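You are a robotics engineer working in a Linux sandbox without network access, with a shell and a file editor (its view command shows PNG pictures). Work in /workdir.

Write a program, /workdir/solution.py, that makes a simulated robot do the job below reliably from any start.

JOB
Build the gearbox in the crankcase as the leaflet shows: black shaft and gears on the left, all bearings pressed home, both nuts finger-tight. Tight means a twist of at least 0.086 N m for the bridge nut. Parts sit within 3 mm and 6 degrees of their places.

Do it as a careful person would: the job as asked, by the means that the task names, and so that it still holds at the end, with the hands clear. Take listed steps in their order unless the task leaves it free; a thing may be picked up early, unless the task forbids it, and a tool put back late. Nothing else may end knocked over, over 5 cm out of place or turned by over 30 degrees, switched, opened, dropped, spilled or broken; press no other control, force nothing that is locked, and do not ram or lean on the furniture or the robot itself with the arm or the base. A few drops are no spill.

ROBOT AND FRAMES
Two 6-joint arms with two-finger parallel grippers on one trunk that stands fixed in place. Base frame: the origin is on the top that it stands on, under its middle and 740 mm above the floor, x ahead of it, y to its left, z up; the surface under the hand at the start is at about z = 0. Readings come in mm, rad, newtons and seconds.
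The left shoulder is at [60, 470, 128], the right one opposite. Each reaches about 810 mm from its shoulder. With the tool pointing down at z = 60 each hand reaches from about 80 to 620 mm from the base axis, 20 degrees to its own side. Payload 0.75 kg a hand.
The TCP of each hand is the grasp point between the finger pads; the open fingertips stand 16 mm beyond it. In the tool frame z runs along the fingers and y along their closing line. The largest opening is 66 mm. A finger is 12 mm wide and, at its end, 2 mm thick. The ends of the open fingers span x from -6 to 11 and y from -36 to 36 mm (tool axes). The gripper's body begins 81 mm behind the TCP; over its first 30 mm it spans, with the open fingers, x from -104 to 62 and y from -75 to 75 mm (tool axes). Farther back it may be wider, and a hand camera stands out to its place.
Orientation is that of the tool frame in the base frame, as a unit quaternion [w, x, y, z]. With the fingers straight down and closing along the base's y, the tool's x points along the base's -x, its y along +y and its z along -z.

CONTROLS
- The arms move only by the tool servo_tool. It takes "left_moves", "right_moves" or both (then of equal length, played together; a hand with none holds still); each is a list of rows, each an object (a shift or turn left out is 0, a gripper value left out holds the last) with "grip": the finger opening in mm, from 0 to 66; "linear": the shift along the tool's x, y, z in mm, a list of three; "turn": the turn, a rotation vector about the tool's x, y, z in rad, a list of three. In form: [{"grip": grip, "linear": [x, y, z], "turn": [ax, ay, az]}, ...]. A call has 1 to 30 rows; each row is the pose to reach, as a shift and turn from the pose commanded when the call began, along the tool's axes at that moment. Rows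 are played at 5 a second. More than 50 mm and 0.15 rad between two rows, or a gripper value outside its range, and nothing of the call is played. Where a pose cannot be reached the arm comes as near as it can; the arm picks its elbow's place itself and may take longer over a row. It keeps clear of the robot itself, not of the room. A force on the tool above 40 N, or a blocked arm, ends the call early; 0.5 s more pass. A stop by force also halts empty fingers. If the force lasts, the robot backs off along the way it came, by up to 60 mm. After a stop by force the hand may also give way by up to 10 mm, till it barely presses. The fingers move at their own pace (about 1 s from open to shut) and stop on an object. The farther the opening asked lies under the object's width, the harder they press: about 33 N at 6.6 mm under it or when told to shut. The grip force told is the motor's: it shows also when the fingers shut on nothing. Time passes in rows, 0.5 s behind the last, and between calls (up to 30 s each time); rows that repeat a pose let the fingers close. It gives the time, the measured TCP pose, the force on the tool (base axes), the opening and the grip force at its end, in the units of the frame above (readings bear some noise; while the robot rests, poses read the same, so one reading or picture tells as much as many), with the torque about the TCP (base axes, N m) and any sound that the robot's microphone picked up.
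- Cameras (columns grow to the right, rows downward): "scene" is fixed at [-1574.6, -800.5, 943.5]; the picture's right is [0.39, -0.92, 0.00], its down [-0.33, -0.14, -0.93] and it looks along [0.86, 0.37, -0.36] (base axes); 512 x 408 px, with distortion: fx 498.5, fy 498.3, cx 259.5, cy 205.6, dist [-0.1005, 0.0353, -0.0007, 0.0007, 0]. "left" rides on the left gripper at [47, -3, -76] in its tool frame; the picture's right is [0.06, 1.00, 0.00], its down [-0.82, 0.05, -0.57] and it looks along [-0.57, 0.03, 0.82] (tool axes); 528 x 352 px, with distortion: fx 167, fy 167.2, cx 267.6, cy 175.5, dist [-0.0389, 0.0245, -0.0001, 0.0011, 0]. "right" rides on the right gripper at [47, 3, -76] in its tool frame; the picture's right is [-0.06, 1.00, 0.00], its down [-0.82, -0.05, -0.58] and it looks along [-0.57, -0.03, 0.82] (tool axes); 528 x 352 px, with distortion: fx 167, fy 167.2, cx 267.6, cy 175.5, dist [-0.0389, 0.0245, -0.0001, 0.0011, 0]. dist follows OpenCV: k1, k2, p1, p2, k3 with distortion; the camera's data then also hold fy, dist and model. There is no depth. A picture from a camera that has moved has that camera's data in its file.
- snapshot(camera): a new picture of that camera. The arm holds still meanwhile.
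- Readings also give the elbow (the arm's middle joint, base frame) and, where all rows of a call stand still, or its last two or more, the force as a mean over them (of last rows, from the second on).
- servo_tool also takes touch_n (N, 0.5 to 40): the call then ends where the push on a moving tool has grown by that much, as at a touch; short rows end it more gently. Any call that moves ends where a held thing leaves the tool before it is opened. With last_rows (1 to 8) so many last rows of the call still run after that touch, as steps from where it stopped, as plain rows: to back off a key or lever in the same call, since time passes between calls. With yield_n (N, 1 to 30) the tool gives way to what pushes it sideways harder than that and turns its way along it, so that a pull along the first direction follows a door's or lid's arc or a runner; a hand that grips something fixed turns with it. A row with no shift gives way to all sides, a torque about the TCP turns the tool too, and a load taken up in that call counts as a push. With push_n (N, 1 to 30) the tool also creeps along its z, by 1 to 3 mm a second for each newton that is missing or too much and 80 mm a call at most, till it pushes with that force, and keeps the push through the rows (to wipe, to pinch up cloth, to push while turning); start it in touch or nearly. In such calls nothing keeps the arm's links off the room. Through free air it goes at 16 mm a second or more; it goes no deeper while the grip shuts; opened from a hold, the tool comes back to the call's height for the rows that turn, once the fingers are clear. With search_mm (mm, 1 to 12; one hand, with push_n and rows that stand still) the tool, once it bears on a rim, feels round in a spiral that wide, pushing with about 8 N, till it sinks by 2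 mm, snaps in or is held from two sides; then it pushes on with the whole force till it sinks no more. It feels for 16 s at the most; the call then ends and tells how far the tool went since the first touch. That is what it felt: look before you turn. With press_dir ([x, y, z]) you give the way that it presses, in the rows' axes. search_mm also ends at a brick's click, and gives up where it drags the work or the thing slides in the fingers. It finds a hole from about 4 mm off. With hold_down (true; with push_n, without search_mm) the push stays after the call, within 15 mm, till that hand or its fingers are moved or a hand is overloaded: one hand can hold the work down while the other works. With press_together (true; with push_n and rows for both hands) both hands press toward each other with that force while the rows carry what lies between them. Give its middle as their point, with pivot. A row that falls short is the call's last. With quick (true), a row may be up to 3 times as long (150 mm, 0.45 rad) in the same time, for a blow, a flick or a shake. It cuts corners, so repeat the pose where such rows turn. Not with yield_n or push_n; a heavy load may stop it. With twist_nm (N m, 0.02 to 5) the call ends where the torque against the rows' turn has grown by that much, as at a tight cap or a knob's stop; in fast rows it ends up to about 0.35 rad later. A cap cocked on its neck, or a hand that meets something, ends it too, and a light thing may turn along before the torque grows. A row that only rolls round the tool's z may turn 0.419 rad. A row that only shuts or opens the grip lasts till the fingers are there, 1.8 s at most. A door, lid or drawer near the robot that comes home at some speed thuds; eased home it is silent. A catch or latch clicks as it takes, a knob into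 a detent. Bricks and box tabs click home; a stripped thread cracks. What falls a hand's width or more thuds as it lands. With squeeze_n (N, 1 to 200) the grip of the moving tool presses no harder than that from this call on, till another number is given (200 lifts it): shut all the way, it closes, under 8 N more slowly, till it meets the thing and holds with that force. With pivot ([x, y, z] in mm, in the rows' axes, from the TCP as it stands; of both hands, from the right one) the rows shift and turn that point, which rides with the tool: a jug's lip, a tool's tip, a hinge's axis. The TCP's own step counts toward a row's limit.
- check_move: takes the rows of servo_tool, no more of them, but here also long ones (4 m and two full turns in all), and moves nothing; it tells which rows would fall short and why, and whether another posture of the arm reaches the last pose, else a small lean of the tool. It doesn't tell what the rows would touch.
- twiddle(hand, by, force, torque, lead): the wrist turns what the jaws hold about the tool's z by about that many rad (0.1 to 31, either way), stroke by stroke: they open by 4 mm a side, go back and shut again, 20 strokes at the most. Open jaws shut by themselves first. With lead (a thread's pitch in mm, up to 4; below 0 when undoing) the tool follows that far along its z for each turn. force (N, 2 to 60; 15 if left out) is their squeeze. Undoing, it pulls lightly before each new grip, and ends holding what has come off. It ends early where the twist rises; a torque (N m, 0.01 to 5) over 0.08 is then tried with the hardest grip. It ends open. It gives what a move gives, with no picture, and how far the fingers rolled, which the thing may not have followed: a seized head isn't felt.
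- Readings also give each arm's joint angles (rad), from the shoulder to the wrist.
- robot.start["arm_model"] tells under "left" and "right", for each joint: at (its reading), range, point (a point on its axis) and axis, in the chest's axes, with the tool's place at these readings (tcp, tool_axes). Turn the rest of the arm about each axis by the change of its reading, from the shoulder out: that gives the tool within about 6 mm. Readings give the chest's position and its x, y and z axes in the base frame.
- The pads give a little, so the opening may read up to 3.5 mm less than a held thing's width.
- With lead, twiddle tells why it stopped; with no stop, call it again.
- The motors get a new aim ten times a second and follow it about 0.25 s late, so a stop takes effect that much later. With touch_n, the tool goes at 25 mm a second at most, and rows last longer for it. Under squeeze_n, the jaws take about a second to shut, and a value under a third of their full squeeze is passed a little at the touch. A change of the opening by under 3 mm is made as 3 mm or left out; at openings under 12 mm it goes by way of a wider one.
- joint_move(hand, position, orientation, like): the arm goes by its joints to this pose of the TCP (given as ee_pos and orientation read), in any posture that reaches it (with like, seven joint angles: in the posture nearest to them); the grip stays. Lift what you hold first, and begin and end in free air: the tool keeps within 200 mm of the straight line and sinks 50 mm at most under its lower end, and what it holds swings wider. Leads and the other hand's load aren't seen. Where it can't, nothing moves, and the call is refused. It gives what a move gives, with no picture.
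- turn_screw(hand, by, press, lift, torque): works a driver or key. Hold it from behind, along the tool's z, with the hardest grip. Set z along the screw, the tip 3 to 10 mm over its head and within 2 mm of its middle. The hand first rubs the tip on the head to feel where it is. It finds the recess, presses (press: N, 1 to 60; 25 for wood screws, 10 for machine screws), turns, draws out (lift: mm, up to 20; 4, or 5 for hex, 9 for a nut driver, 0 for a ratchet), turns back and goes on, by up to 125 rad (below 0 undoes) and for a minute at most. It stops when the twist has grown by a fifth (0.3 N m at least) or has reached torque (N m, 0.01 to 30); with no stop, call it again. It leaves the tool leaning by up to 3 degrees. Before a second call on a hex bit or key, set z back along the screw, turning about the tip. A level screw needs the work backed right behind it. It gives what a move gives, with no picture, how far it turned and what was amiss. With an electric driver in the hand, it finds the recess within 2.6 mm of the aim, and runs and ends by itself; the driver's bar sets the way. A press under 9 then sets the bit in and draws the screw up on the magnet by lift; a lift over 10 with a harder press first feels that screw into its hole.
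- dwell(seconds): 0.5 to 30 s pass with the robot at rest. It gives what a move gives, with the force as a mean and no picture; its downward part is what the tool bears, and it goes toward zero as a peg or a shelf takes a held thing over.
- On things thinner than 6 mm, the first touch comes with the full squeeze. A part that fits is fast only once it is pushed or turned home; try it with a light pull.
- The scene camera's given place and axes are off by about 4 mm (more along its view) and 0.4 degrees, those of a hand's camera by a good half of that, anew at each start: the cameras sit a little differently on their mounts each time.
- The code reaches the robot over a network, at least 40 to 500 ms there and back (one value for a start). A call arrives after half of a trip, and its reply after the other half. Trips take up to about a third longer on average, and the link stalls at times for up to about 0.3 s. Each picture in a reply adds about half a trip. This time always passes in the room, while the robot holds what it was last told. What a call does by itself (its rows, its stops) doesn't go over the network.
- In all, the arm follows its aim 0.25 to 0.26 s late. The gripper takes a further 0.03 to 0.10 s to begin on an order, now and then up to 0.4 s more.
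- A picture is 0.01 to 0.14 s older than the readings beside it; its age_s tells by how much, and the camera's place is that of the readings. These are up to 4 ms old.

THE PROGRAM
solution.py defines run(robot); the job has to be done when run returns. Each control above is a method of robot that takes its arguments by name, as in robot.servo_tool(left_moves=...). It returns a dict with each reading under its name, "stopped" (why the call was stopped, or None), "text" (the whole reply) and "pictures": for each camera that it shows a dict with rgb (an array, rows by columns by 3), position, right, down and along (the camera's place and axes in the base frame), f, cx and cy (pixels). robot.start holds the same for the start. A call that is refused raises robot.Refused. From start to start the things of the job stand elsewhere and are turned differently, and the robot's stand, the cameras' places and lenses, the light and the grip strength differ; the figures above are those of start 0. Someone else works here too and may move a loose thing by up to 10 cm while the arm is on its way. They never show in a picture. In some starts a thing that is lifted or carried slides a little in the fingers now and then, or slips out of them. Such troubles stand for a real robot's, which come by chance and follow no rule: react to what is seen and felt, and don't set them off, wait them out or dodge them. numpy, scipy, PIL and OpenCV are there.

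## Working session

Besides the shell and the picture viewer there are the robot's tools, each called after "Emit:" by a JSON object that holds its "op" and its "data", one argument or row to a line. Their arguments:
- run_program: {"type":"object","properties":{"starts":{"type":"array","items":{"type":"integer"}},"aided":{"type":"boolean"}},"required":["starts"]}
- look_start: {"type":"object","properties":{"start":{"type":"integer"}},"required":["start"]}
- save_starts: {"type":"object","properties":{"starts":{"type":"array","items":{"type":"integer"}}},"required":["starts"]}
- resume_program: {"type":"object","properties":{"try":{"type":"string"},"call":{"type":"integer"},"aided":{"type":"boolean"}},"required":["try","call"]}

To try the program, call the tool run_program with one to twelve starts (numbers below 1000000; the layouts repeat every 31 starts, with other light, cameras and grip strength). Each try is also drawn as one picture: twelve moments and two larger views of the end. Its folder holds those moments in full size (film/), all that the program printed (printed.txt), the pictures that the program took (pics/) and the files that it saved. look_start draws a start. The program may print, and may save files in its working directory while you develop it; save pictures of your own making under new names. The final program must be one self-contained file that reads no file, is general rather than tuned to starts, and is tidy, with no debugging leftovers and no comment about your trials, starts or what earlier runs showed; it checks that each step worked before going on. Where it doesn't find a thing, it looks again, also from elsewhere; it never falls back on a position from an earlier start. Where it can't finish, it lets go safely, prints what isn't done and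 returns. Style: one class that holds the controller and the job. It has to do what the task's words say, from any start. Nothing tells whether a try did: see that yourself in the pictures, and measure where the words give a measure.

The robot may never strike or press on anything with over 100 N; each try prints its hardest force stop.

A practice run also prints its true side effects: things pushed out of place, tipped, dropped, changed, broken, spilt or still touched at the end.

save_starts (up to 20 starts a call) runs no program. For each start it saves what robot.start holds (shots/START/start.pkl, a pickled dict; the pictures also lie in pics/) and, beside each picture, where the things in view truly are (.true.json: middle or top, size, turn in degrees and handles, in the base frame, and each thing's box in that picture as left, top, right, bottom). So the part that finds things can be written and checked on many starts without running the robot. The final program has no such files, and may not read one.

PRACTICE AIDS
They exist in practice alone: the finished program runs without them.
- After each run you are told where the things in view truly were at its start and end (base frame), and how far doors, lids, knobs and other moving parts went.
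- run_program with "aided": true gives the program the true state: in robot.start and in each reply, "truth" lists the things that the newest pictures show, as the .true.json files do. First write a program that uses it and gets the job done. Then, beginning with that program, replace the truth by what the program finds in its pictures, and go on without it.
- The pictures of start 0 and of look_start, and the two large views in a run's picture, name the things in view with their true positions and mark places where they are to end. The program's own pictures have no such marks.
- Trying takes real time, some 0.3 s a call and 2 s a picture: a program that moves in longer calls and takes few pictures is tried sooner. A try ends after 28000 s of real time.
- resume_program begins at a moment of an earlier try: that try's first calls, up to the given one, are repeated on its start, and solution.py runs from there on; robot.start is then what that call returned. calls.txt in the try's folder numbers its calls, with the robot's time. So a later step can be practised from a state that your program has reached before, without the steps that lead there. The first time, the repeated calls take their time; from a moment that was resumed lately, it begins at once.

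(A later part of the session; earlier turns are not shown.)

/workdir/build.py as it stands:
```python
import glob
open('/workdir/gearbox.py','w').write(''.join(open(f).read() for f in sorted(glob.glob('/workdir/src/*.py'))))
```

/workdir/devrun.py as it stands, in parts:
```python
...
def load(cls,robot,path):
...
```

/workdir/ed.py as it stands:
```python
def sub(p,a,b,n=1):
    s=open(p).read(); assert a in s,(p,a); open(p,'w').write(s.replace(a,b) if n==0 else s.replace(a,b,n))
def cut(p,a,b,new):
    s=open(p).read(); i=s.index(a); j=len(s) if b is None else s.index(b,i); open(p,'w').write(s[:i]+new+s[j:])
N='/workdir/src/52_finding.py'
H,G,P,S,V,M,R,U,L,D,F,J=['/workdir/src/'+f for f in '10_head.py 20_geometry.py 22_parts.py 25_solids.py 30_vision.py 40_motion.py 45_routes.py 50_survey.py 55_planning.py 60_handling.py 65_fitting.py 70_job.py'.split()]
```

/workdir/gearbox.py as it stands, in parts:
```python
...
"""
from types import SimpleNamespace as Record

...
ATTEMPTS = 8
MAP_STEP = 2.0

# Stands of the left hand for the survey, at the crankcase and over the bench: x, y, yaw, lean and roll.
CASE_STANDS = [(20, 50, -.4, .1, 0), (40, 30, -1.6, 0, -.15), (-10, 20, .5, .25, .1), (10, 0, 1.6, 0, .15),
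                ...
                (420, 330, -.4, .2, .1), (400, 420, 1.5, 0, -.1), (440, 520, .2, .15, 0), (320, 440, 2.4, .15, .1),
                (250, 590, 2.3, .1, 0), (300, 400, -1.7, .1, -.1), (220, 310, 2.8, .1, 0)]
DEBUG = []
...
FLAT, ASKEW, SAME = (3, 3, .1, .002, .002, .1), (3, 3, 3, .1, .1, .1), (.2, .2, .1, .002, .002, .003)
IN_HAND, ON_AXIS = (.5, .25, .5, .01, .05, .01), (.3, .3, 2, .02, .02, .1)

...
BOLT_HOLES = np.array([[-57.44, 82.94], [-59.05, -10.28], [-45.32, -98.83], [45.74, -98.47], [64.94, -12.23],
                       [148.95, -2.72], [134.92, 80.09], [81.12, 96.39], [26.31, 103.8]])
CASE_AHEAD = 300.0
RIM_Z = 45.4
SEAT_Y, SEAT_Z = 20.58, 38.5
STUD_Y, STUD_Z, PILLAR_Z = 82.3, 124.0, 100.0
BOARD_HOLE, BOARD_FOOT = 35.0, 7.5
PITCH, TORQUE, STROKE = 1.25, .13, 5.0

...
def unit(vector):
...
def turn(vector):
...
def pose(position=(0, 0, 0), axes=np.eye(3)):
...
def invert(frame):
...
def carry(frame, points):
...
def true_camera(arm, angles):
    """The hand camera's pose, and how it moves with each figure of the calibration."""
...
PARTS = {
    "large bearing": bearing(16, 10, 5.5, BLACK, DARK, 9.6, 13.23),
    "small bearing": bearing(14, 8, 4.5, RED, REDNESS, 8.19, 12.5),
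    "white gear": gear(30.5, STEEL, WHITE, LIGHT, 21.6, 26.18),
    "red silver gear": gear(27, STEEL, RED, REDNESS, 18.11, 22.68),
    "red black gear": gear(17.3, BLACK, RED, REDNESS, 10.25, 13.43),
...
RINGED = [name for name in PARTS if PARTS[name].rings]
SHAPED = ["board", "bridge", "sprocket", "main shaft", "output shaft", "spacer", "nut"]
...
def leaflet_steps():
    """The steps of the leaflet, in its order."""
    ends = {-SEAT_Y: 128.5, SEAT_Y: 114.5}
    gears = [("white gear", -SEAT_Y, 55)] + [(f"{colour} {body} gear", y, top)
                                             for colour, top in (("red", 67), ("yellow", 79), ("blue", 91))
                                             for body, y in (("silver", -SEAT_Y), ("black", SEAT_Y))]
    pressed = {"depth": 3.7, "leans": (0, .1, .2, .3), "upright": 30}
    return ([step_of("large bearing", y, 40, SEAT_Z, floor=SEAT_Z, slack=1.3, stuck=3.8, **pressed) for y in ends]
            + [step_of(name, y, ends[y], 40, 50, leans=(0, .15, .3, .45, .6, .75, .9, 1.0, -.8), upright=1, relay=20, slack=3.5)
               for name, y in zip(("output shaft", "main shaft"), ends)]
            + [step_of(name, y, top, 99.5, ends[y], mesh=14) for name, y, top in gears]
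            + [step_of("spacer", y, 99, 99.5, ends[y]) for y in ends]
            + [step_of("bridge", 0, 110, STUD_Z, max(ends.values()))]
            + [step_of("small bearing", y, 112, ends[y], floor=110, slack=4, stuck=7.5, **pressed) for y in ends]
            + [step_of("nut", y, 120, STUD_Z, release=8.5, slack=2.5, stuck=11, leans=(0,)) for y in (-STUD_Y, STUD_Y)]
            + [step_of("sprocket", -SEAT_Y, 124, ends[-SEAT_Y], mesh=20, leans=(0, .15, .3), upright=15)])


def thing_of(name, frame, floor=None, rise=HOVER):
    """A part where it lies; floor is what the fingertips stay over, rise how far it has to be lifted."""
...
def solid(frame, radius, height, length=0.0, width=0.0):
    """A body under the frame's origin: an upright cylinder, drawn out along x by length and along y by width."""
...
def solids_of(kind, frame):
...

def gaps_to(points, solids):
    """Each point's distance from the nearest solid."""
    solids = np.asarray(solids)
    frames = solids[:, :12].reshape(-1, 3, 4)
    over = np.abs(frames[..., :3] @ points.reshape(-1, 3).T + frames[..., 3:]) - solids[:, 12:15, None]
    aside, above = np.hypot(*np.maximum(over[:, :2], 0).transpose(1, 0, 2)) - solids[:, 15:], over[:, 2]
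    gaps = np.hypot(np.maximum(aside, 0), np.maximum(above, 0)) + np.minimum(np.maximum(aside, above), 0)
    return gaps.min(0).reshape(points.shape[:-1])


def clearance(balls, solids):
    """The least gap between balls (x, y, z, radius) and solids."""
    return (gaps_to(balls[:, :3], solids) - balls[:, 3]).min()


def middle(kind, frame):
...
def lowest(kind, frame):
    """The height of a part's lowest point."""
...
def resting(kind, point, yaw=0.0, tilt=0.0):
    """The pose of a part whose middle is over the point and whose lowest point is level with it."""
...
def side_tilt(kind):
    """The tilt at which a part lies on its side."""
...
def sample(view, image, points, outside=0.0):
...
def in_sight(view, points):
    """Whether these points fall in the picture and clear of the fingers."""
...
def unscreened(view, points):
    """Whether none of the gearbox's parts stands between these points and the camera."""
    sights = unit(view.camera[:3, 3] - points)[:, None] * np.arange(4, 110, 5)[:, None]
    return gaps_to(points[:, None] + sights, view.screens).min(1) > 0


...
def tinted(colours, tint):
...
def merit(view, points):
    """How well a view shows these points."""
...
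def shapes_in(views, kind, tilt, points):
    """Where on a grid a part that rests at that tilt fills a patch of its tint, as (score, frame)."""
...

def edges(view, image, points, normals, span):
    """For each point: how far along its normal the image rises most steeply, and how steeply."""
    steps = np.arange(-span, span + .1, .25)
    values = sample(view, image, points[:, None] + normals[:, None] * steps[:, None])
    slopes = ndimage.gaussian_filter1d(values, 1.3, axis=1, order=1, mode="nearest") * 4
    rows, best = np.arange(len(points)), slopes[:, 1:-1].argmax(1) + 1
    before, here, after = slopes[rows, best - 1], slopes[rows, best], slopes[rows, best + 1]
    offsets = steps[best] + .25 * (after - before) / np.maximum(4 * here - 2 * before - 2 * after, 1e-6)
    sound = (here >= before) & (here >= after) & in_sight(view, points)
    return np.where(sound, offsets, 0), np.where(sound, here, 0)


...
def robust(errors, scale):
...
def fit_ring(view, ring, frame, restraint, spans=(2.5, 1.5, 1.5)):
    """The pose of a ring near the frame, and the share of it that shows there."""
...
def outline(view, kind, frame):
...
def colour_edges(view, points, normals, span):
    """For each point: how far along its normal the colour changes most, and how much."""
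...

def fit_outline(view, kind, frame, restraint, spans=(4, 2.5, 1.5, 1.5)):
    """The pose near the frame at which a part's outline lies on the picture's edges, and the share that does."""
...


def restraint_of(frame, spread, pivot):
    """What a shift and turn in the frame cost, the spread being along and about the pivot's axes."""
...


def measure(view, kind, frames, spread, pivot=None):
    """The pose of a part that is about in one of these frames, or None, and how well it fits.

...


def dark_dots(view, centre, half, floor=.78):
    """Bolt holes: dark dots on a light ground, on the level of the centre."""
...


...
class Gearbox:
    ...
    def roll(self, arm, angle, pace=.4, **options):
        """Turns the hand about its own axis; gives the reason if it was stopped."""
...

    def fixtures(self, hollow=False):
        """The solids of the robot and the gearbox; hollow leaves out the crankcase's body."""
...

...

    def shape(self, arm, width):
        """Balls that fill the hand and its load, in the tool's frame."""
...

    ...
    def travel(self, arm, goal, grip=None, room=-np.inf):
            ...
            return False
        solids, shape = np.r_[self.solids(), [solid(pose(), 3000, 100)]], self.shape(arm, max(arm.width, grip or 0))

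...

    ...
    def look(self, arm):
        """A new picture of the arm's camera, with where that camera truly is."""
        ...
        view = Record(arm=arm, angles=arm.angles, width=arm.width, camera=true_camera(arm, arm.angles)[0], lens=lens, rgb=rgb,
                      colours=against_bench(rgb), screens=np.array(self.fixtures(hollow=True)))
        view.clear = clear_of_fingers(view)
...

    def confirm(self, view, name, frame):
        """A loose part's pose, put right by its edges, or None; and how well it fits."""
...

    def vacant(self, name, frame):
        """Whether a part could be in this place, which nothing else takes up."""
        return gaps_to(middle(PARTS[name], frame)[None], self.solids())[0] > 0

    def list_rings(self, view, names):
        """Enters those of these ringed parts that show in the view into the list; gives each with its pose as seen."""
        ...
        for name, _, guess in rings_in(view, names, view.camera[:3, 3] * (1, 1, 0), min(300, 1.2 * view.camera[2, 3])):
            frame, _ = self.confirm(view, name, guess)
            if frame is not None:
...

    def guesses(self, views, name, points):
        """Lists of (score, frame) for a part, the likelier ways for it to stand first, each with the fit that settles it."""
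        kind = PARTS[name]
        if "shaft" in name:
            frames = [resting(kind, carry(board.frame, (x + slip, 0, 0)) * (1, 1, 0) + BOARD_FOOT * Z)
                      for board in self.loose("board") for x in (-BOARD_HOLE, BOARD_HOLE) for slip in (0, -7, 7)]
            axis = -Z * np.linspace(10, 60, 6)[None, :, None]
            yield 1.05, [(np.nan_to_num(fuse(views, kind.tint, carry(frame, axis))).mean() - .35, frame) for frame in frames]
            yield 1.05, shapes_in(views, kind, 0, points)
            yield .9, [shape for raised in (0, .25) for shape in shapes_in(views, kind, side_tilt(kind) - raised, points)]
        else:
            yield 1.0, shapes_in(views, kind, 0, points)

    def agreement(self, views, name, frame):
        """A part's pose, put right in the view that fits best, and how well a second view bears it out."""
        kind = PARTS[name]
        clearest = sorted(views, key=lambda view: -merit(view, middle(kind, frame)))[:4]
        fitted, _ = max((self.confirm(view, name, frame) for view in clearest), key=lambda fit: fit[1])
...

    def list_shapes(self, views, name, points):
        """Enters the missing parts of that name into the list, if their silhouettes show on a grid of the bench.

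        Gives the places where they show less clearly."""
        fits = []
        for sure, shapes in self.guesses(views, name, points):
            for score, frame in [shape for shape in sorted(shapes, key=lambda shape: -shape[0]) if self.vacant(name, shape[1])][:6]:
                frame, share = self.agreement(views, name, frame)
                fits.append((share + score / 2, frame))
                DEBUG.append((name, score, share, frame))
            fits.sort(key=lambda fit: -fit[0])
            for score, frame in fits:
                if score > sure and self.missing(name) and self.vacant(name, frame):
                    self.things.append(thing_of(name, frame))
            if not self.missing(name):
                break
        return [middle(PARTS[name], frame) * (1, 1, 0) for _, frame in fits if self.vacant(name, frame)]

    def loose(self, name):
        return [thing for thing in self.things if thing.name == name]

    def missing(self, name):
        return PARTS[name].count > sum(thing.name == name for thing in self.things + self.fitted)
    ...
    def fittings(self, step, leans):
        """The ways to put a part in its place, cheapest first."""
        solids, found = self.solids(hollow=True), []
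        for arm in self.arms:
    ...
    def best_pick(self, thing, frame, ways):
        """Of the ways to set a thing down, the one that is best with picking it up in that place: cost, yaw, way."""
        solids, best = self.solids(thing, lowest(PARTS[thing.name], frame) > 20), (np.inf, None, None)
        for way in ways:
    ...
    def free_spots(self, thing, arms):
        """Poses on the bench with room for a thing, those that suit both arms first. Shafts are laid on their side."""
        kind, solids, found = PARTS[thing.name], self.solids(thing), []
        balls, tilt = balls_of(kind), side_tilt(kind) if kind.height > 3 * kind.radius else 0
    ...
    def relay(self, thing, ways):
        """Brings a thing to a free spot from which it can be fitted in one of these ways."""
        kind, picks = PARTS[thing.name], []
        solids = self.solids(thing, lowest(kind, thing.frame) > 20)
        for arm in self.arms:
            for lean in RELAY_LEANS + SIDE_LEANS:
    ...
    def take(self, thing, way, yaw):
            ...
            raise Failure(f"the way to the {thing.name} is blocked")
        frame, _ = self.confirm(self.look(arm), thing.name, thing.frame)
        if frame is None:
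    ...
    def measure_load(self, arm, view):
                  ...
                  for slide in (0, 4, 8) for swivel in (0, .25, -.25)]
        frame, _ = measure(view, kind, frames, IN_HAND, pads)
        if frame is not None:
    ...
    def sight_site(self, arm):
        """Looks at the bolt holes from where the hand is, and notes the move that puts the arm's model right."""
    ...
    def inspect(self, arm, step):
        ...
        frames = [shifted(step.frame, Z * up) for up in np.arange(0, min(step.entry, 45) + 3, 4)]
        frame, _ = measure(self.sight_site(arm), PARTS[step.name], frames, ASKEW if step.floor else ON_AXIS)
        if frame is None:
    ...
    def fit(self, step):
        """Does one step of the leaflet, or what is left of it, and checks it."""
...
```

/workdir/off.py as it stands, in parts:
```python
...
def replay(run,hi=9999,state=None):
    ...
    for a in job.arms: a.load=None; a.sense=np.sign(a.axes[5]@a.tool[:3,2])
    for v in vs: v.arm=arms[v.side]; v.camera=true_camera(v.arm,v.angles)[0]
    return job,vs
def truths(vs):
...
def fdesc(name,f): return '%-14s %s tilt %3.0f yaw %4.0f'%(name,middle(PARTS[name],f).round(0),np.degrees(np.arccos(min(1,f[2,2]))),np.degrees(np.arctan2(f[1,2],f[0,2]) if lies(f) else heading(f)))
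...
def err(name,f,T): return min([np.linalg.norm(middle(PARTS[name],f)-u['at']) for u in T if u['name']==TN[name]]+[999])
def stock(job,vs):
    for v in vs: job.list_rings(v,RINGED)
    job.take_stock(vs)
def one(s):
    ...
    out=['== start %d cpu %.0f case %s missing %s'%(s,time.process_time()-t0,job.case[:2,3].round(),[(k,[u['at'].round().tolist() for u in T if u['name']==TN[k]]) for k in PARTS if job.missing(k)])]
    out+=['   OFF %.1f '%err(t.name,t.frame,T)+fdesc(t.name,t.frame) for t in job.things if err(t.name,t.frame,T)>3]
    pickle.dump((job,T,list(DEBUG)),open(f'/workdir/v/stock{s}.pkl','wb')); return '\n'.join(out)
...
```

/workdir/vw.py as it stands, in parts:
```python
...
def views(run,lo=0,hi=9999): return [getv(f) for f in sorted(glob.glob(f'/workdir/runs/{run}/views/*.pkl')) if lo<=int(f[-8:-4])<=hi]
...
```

```bash
cd /workdir; python3 - <<'E'
from ed import *
# --- case model
sub(H,"CASE_AHEAD = 300.0\nRIM_Z = 45.4","""CASE_WALL = np.array([(-59, 80), (-59, -75), (-48, -97), (-30, -104), (32, -104), (50, -96), (60, -75), (60, -14), (100, -23),
                      (130, -17), (150, -2), (160, 32), (150, 60), (135, 80), (135, 109), (80, 109), (81, 80), (66, 72),
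                      (50, 95), (26, 104), (-30, 104), (-48, 96)])
CASE_AHEAD = 280.0
RIM_Z, FLOOR_Z = 45.4, 22.0""")
sub(H,"BOARD_HOLE, BOARD_FOOT = 35.0, 7.5\n","BOARD_FOOT = 7.5\n")
sub(H,"(220, 310, 2.8, .1, 0)]","(220, 310, 2.8, .1, 0),\n                (130, 270, 2.9, .1, 0), (120, 170, -2.3, .1, -.1)]")
sub(S,"def gaps_to(points, solids):",'''def case_solids(case):
    """The crankcase's wall, its floor, and what stands on them."""
    posts = [(x, y, RIM_Z, 7) for x, y in BOLT_HOLES] + [(107, 30, FLOOR_Z, 50), (107, 30, SEAT_Z, 29)]
    for side in (1, -1):
        posts += [(0, side * SEAT_Y, SEAT_Z - 3, 20), (0, side * STUD_Y, PILLAR_Z, 10), (0, side * STUD_Y, STUD_Z, 4)]
    found = [solid(case @ pose((x, y, top)), radius, top) for x, y, top, radius in posts]
    found += [solid(case @ pose((x, y, FLOOR_Z)), 2, FLOOR_Z, *size) for x, y, *size in ((0, 0, 132, 224), (107, 88, 55, 42))]
    for start, end in zip(CASE_WALL, np.roll(CASE_WALL, 1, 0)):
        frame = pose((*(start + end) / 2, RIM_Z), turn(Z * np.arctan2(*(end - start)[::-1])))
        found.append(solid(case @ frame, 3.5, RIM_Z, np.linalg.norm(end - start)))
    return found


def gaps_to(points, solids):''')
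cut(R,"    def fixtures(self, hollow=False):","    def shape(self",'''    def fixtures(self):
        """The solids of the robot and the gearbox."""
        found = [solid(pose(600 * Z), 50, 600)] + ([] if self.case is None else case_solids(self.case))
        for arm in self.arms:
            foot = arm.shoulder * (1, 1, 0)
            found += [solid(pose(foot + 75 * Z), 115, 75), solid(pose(foot + 190 * Z), 85, 190)]
        return found + [body for thing in self.fitted for body in solids_of(PARTS[thing.name], thing.frame)]

    def solids(self, skip=None, walls=True):
        """All that stands on the bench, as far as it is known."""
        found = self.fixtures() + self.walls * walls
        for thing in self.things:
            if thing is not skip and not any(thing is arm.load for arm in self.arms):
                found += solids_of(PARTS[thing.name], thing.frame)
        return np.array(found)

''')
sub(U,"self.fixtures(hollow=True)","self.fixtures()")
sub(L,"self.solids(hollow=True)","self.solids()")
sub(L,"self.solids(thing, lowest(PARTS[thing.name], frame) > 20)","self.solids(thing)")
sub(L,"""        kind, picks = PARTS[thing.name], []
        solids = self.solids(thing, lowest(kind, thing.frame) > 20)
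""","""        kind, solids, picks = PARTS[thing.name], self.solids(thing), []
""")
sub(P,"1.0, -.8), upright=1","1.0), upright=1")
# --- multi-view outline
cut(V,"def fit_outline(view, kind, frame","def restraint_of(",'''def outline_edges(view, kind, frame, span):
    """A row for each point of a part's outline that shows: how it moves with the part, the offset and the strength
    of the picture's edge there, and whether the part's tint lies within."""
    grain = max(1, np.linalg.norm(middle(kind, frame) - view.camera[:3, 3]) / 130)
    points, normals = outline(view, kind, frame)
    shown = in_sight(view, points) & unscreened(view, points)
    if not shown.any():
        return np.zeros((0, 9))
    points, normals = points[shown], normals[shown]
    offsets, strength = colour_edges(view, points, normals * grain, span)
    filled = tinted(sample(view, view.colours, (points - 2 * normals)[None]), kind.tint)[0]
    points, normals = carry(invert(frame), points), normals @ frame[:3, :3] / grain
    return np.c_[normals, np.cross(points, normals), offsets, strength, filled]


def fit_outline(views, kind, frame, restraint):
    """The pose near the frame at which a part's outline lies on the pictures' edges, and the share that does."""
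    start, change = frame, np.zeros(6)
    for span in (4, 2.5, 1.5, 1.5) if len(views) == 1 else (6, 4, 2.5, 1.5, 1.5):
        rows = np.vstack([outline_edges(view, kind, frame, span) for view in views])
        if len(rows) < 12:
            return frame, 0.0
        slopes, (offsets, strength, filled), step = rows[:, :6], rows[:, 6:].T, np.zeros(6)
        for _ in range(5):
            misses = offsets - slopes @ step
            weights = np.clip(strength / .08 - .2, 0, 1) * robust(misses, span / 4) ** 2
            step += np.linalg.lstsq(np.r_[slopes * weights[:, None], restraint],
                                    np.r_[misses * weights, -restraint @ (change + step)], rcond=None)[0]
        change += step
        frame = start @ pose(change[:3], turn(change[3:]))
    return frame, np.mean((np.abs(misses) < .6) & (strength > .06)) * min(1, .3 + filled.mean())


''')
cut(V,"def measure(view, kind","def dark_dots(",'''def best_fit(views, kind, frames, spread, pivot=None):
    """The pose of a part that is about in one of these frames, and how well it fits.

    Poses far beyond the spread, or from frames after the first, have to fit clearly better."""
    if kind is PARTS["sprocket"]:
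        frames = [frame @ pose(axes=turn(Z * quarter * np.pi / 26)) for frame in frames for quarter in (0, 1, -1, 2)]
    fits = []
    for index, (frame, slack) in enumerate([(frames[0], 1)] + [(frame, 5) for frame in frames]):
        restraint = restraint_of(frame, spread, pose(frame[:3, 3]) if pivot is None else pivot) / slack
        if kind.rings and unit(carry(invert(frame), views[0].camera[:3, 3]))[2] > .45:
            fitted, share = max((fit_ring(views[0], ring, frame, restraint) for ring in kind.rings), key=lambda fit: fit[1])
        else:
            fitted, share = fit_outline(views, kind, frame, restraint)
        fits.append((share - .1 * min(index, 2), fitted, share))
    return max(fits, key=lambda fit: fit[0])[1:]


def measure(view, kind, frames, spread, pivot=None):
    """That pose, if it fits well enough, else None."""
    fitted, share = best_fit([view], kind, frames, spread, pivot)
    return fitted if share > .42 else None


def agreement(views, kind, frame, spread):
    """A part's pose, put right in the clearest of the views, and how well two of them bear it out."""
    clearest = sorted(views, key=lambda view: -merit(view, middle(kind, frame)))[:4]
    fitted, _ = best_fit(clearest, kind, [frame], spread)
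    return fitted, sum(sorted(best_fit([view], kind, [fitted], SAME)[1] for view in clearest)[-2:]) / 2


''')
sub(V,'''    sights = unit(view.camera[:3, 3] - points)[:, None] * np.arange(4, 110, 5)[:, None]
    return gaps_to(points[:, None] + sights, view.screens).min(1) > 0''','''    sights = points[:, None] + unit(view.camera[:3, 3] - points)[:, None] * np.arange(4, 110, 5)[:, None]
    centres = sights.mean(0)
    near = gaps_from(centres, view.screens).min(1) < np.linalg.norm(sights - centres, axis=2).max()
    return (gaps_from(sights, view.screens[near]) > 0).all((0, 2))''')
cut(S,"def gaps_to(points, solids):","def clearance(",'''def gaps_from(points, solids):
    """For each solid, the points' distances from it."""
    frames = solids[:, :12].reshape(-1, 3, 4)
    over = np.abs(frames[..., :3] @ points.reshape(-1, 3).T + frames[..., 3:]) - solids[:, 12:15, None]
    aside, above = np.hypot(*np.maximum(over[:, :2], 0).transpose(1, 0, 2)) - solids[:, 15:], over[:, 2]
    gaps = np.hypot(np.maximum(aside, 0), np.maximum(above, 0)) + np.minimum(np.maximum(aside, above), 0)
    return gaps.reshape(len(solids), *points.shape[:-1])


def gaps_to(points, solids):
    """Each point's distance from the nearest solid."""
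    return gaps_from(points, np.asarray(solids)).min(0)


''')
cut(N,"    def confirm(self","    def list_rings(",'''    def vacant(self, name, frame):
        """Whether a part could be in this place, which nothing else takes up."""
        return gaps_to(middle(PARTS[name], frame), self.solids(walls=False)) > 0

''')
sub(N,"frame, _ = self.confirm(view, name, guess)","frame = measure(view, PARTS[name], [guess], FLAT)")
sub(D,"frame, _ = self.confirm(self.look(arm), thing.name, thing.frame)","frame = measure(self.look(arm), kind, [thing.frame], FLAT)")
sub(D,"frame, _ = measure(view, kind, frames, IN_HAND, pads)","frame = measure(view, kind, frames, IN_HAND, pads)")
sub(F,"frame, _ = measure(self.sight_site(arm)","frame = measure(self.sight_site(arm)")
cut(N,"    def guesses(self","    def loose(self",'''    def list_shapes(self, views, name, points):
        """Enters the missing parts of that name into the list, if their silhouettes show on a grid of the bench.

        Gives the places where they show less clearly."""
        kind, fits, stances = PARTS[name], [], [([0], 0, FLAT)]
        if "shaft" in name:
            stances = [([0], BOARD_FOOT / 2, UPRIGHT), (side_tilt(kind) - np.array([0, .25]), 0, ASKEW)]
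        for tilts, floor, spread in stances:
            shapes = [shape for tilt in tilts for shape in shapes_in(views, kind, tilt, points + Z * floor)]
            for score, frame in islice((shape for shape in distinct(kind, shapes) if self.vacant(name, shape[1])), 10):
                frame, share = agreement(views, kind, frame, spread)
                fits.append((share + score / 2, frame))
                DEBUG.append((name, score, share, frame))
            fits.sort(key=lambda fit: -fit[0])
            for score, frame in fits:
                if score > SURE and self.missing(name) and self.vacant(name, frame):
                    self.things.append(thing_of(name, frame))
            if not self.missing(name):
                break
        return [middle(kind, frame) * (1, 1, 0) for _, frame in distinct(kind, fits) if self.vacant(name, frame)]

''')
sub(V,"def edges(view, image",'''def distinct(kind, shapes):
    """The shapes, best first, without those that are much like a better one."""
    kept = []
    for score, frame in sorted(shapes, key=lambda shape: -shape[0]):
        if all(np.linalg.norm(middle(kind, frame) - middle(kind, other)) > 10 + kind.height / 4 or frame[:3, 2] @ other[:3, 2] < .5
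               for other in kept):
            kept.append(frame)
            yield score, frame


def edges(view, image''')
sub(H,"from types import","from itertools import islice\nfrom types import")
sub(H,"IN_HAND, ON_AXIS = ","UPRIGHT = (3, 3, 3, .002, .002, .1)\nIN_HAND, ON_AXIS = ")
sub(H,"MAP_STEP = 2.0\n","MAP_STEP = 2.0\nSURE = 1.0\n")
sub('/workdir/off.py',"v.camera=true_camera(v.arm,v.angles)[0]\n    return","v.camera=true_camera(v.arm,v.angles)[0]; v.screens=np.array(job.fixtures())\n    return")
sub('/workdir/off.py',"    out+=['   OFF %.1f '%err(t.name,t.frame,T)+fdesc(t.name,t.frame) for t in job.things if err(t.name,t.frame,T)>3]","""    out+=['   OFF %.1f '%err(t.name,t.frame,T)+fdesc(t.name,t.frame) for t in job.things if 3.5<err(t.name,t.frame,T)<(39 if t.name in('nut','small bearing','board') else 9999)]
    sc=lambda k,good:max([sh+x/2 for n,x,sh,f in DEBUG if n==k and (min([np.linalg.norm(middle(PARTS[k],f)-middle(PARTS[k],t.frame)) for t in job.loose(k)]+[99])<8)==good]+[0])
    out[0]+='\\n   '+' '.join('%s %.2f/%.2f'%(k[:4],sc(k,True),sc(k,False)) for k in SHAPED)""")
E
python3 build.py; timeout 580 python3 off.py 0 4 15 19 7 18 3 2 2>&1
```

```text
== start 0 cpu 71 case [277.  52.] missing []
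   boar 1.31/0.00 brid 1.32/0.79 spro 1.38/0.00 main 1.05/0.78 outp 1.14/1.02 spac 1.32/0.00 nut 1.30/1.03
   OFF 814.1 output shaft   [ 613. -489.   13.] tilt  92 yaw  -97
== start 4 cpu 69 case [275. 152.] missing [('output shaft', [[432.0, 245.0, 56.0]])]
   boar 1.26/1.14 brid 1.26/0.78 spro 1.40/0.00 main 1.09/0.71 outp 0.00/0.97 spac 1.31/0.00 nut 1.47/0.76
== start 15 cpu 65 case [226.  97.] missing [('blue silver gear', [[17.0, -192.0, 6.0]]), ('output shaft', [[378.0, 235.0, 56.0]])]
   boar 1.32/0.91 brid 1.34/0.74 spro 1.16/0.00 main 1.21/0.72 outp 0.00/0.97 spac 1.41/0.00 nut 1.43/0.88
== start 19 cpu 64 case [278. -52.] missing [('yellow black gear', [[102.0, 231.0, 6.0]]), ('main shaft', [[560.0, 158.0, 42.0]]), ('output shaft', [[395.0, 175.0, 56.0]])]
   boar 1.37/0.00 brid 1.31/0.77 spro 1.41/0.00 main 0.00/0.90 outp 0.00/0.96 spac 1.27/0.51 nut 1.23/1.05
== start 7 cpu 57 case [283. 147.] missing [('output shaft', [[413.0, 316.0, 56.0]])]
   boar 1.27/0.87 brid 1.21/0.70 spro 1.11/0.00 main 1.02/0.45 outp 0.00/0.96 spac 1.33/0.00 nut 1.41/0.82
   OFF 3.8 sprocket       [ 548. -184.    6.] tilt   0 yaw    9
== start 18 cpu 56 case [281.  51.] missing [('spacer', [[325.0, 194.0, 4.0], [46.0, 231.0, 4.0]]), ('output shaft', [[395.0, 253.0, 56.0]])]
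   boar 1.34/0.79 brid 1.32/0.77 spro 1.26/0.00 main 1.17/0.48 outp 0.00/0.95 spac 1.39/0.99 nut 1.44/1.06
== start 3 cpu 60 case [280. 149.] missing [('yellow silver gear', [[110.0, 11.0, 6.0]]), ('output shaft', [[407.0, 272.0, 56.0]])]
   boar 1.31/0.00 brid 1.31/0.75 spro 1.28/0.63 main 1.12/0.39 outp 0.00/0.97 spac 1.34/0.46 nut 1.43/0.94
== start 2 cpu 58 case [272. 145.] missing [('output shaft', [[411.0, 324.0, 56.0]])]
   boar 1.42/0.92 brid 1.41/0.68 spro 1.29/0.00 main 1.17/0.37 outp 0.00/0.93 spac 1.46/0.51 nut 1.31/0.82
```

```bash
cd /workdir; python3 - <<'E'
from ed import *
sub(V,"    return frame, np.mean((np.abs(misses) < .6) & (strength > .06)) * min(1, .3 + filled.mean())","""    good, normals = (np.abs(misses) < .6) & (strength > .06), slopes[:, :3]
    some, whole = (part.T @ part + .2 * np.eye(3) for part in (normals[good], normals))
    weakest_way = np.linalg.eigvals(np.linalg.solve(whole, some)).real.min()
    return frame, (good.mean() + weakest_way) / 2 * min(1, .3 + filled.mean())""")
sub(H,"BOARD_FOOT = 7.5\n","BOARD_HOLE, BOARD_FOOT = 35.0, 7.5\n")
cut(N,"    def list_shapes(self","            for score, frame in islice",'''    def guesses(self, views, name, points):
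        """Lists of (score, frame) for a part, the likelier ways for it to stand first, each with its spread."""
        kind = PARTS[name]
        if "shaft" in name:
            yield FLAT, [(.6, resting(kind, carry(board.frame, (x, 0, 0)) * (1, 1, 0) + BOARD_FOOT * Z))
                         for board in self.loose("board") for x in (-BOARD_HOLE, BOARD_HOLE)]
        yield FLAT, shapes_in(views, kind, 0, points)
        if "shaft" in name:
            yield ASKEW, [shape for raised in (0, .25) for shape in shapes_in(views, kind, side_tilt(kind) - raised, points)]

    def list_shapes(self, views, name, points):
        """Enters the missing parts of that name into the list, if their silhouettes show on a grid of the bench.

        Gives the places where they show less clearly."""
        kind, fits = PARTS[name], []
        for spread, shapes in self.guesses(views, name, points):
''')
sub(H,"UPRIGHT = (3, 3, 3, .002, .002, .1)\n","")
sub('/workdir/off.py',"    out[0]+=","    o=[u['at'] for u in T if u['name']=='output shaft']; out[0]+=' board->shaft %s'%[carry(invert(b.frame),o[0]).round()[:2] for b in job.loose('board')]\n    out[0]+=")
sub('/workdir/off.py',"    for v in vs: job.list_rings(v,RINGED)\n    job.take","    f=f'/workdir/v/rings{job.case[0,3]:.3f}.pkl'\n    if os.path.exists(f): job.things=pickle.load(open(f,'rb'))\n    else:\n        for v in vs: job.list_rings(v,RINGED)\n        pickle.dump(job.things,open(f,'wb'))\n    job.take")
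E
python3 build.py; timeout 580 python3 off.py 0 4 15 19 7 18 3 2 11 13 2>&1
```

```text
== start 0 cpu 54 case [277.  52.] missing [] board->shaft [array([-35.,   1.])]
   boar 1.19/0.00 brid 1.32/0.75 spro 1.34/0.00 main 1.03/0.77 outp 1.19/0.46 spac 1.30/0.00 nut 1.25/1.04
== start 4 cpu 51 case [275. 152.] missing [] board->shaft [array([-35.,   0.])]
   boar 1.25/0.90 brid 1.23/0.77 spro 1.39/0.00 main 1.07/0.70 outp 1.05/0.50 spac 1.29/0.00 nut 1.47/0.72
== start 15 cpu 52 case [226.  97.] missing [('blue silver gear', [[17.0, -192.0, 6.0]])] board->shaft [array([-35.,   1.])]
   boar 1.31/0.66 brid 1.31/0.68 spro 1.10/0.00 main 1.19/0.72 outp 1.14/0.41 spac 1.41/0.00 nut 1.41/0.88
== start 19 cpu 51 case [278. -52.] missing [('yellow black gear', [[102.0, 231.0, 6.0]]), ('main shaft', [[560.0, 158.0, 42.0]])] board->shaft [array([-35.,   1.])]
   boar 1.32/0.00 brid 1.30/0.73 spro 1.39/0.00 main 0.00/0.86 outp 1.08/0.47 spac 1.25/0.47 nut 1.20/0.96
== start 7 cpu 51 case [283. 147.] missing [('main shaft', [[435.0, 383.0, 49.0]])] board->shaft [array([-35.,  -0.])]
   boar 1.27/0.71 brid 1.16/0.67 spro 1.10/0.00 main 0.00/0.98 outp 1.12/0.70 spac 1.31/0.00 nut 1.39/0.77
   OFF 3.8 sprocket       [ 548. -184.    6.] tilt   0 yaw    9
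== start 18 cpu 40 case [281.  51.] missing [('spacer', [[325.0, 194.0, 4.0], [46.0, 231.0, 4.0]])] board->shaft [array([-35.,   0.])]
   boar 1.30/0.57 brid 1.32/0.76 spro 1.20/0.00 main 1.15/0.47 outp 1.11/0.43 spac 1.39/0.97 nut 1.43/1.05
== start 3 cpu 44 case [280. 149.] missing [('yellow silver gear', [[110.0, 11.0, 6.0]]), ('spacer', [[476.0, 435.0, 4.0], [186.0, 426.0, 4.0]])] board->shaft [array([-35.,   0.])]
   boar 1.30/0.00 brid 1.31/0.73 spro 1.25/0.61 main 1.01/0.53 outp 1.05/0.48 spac 1.32/0.99 nut 1.41/0.88
== start 2 cpu 43 case [272. 145.] missing [] board->shaft [array([-35.,   1.])]
   boar 1.42/0.74 brid 1.41/0.65 spro 1.25/0.00 main 1.11/0.45 outp 1.10/0.50 spac 1.46/0.48 nut 1.28/0.79
== start 11 cpu 51 case [274. -46.] missing [('blue silver gear', [[61.0, -336.0, 6.0]]), ('main shaft', [[393.0, 176.0, 49.0]])] board->shaft [array([-34.,   0.])]
   boar 1.23/0.00 brid 1.31/0.60 spro 1.37/0.00 main 0.00/0.99 outp 1.16/0.69 spac 1.39/0.50 nut 1.40/0.72
== start 13 cpu 35 case [274. 151.] missing [('yellow black gear', [[116.0, 596.0, 6.0]])] board->shaft [array([-35.,  -0.])]
   boar 1.20/0.58 brid 1.30/0.70 spro 1.34/0.00 main 1.06/0.48 outp 1.20/0.00 spac 1.38/0.00 nut 1.37/0.69
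```

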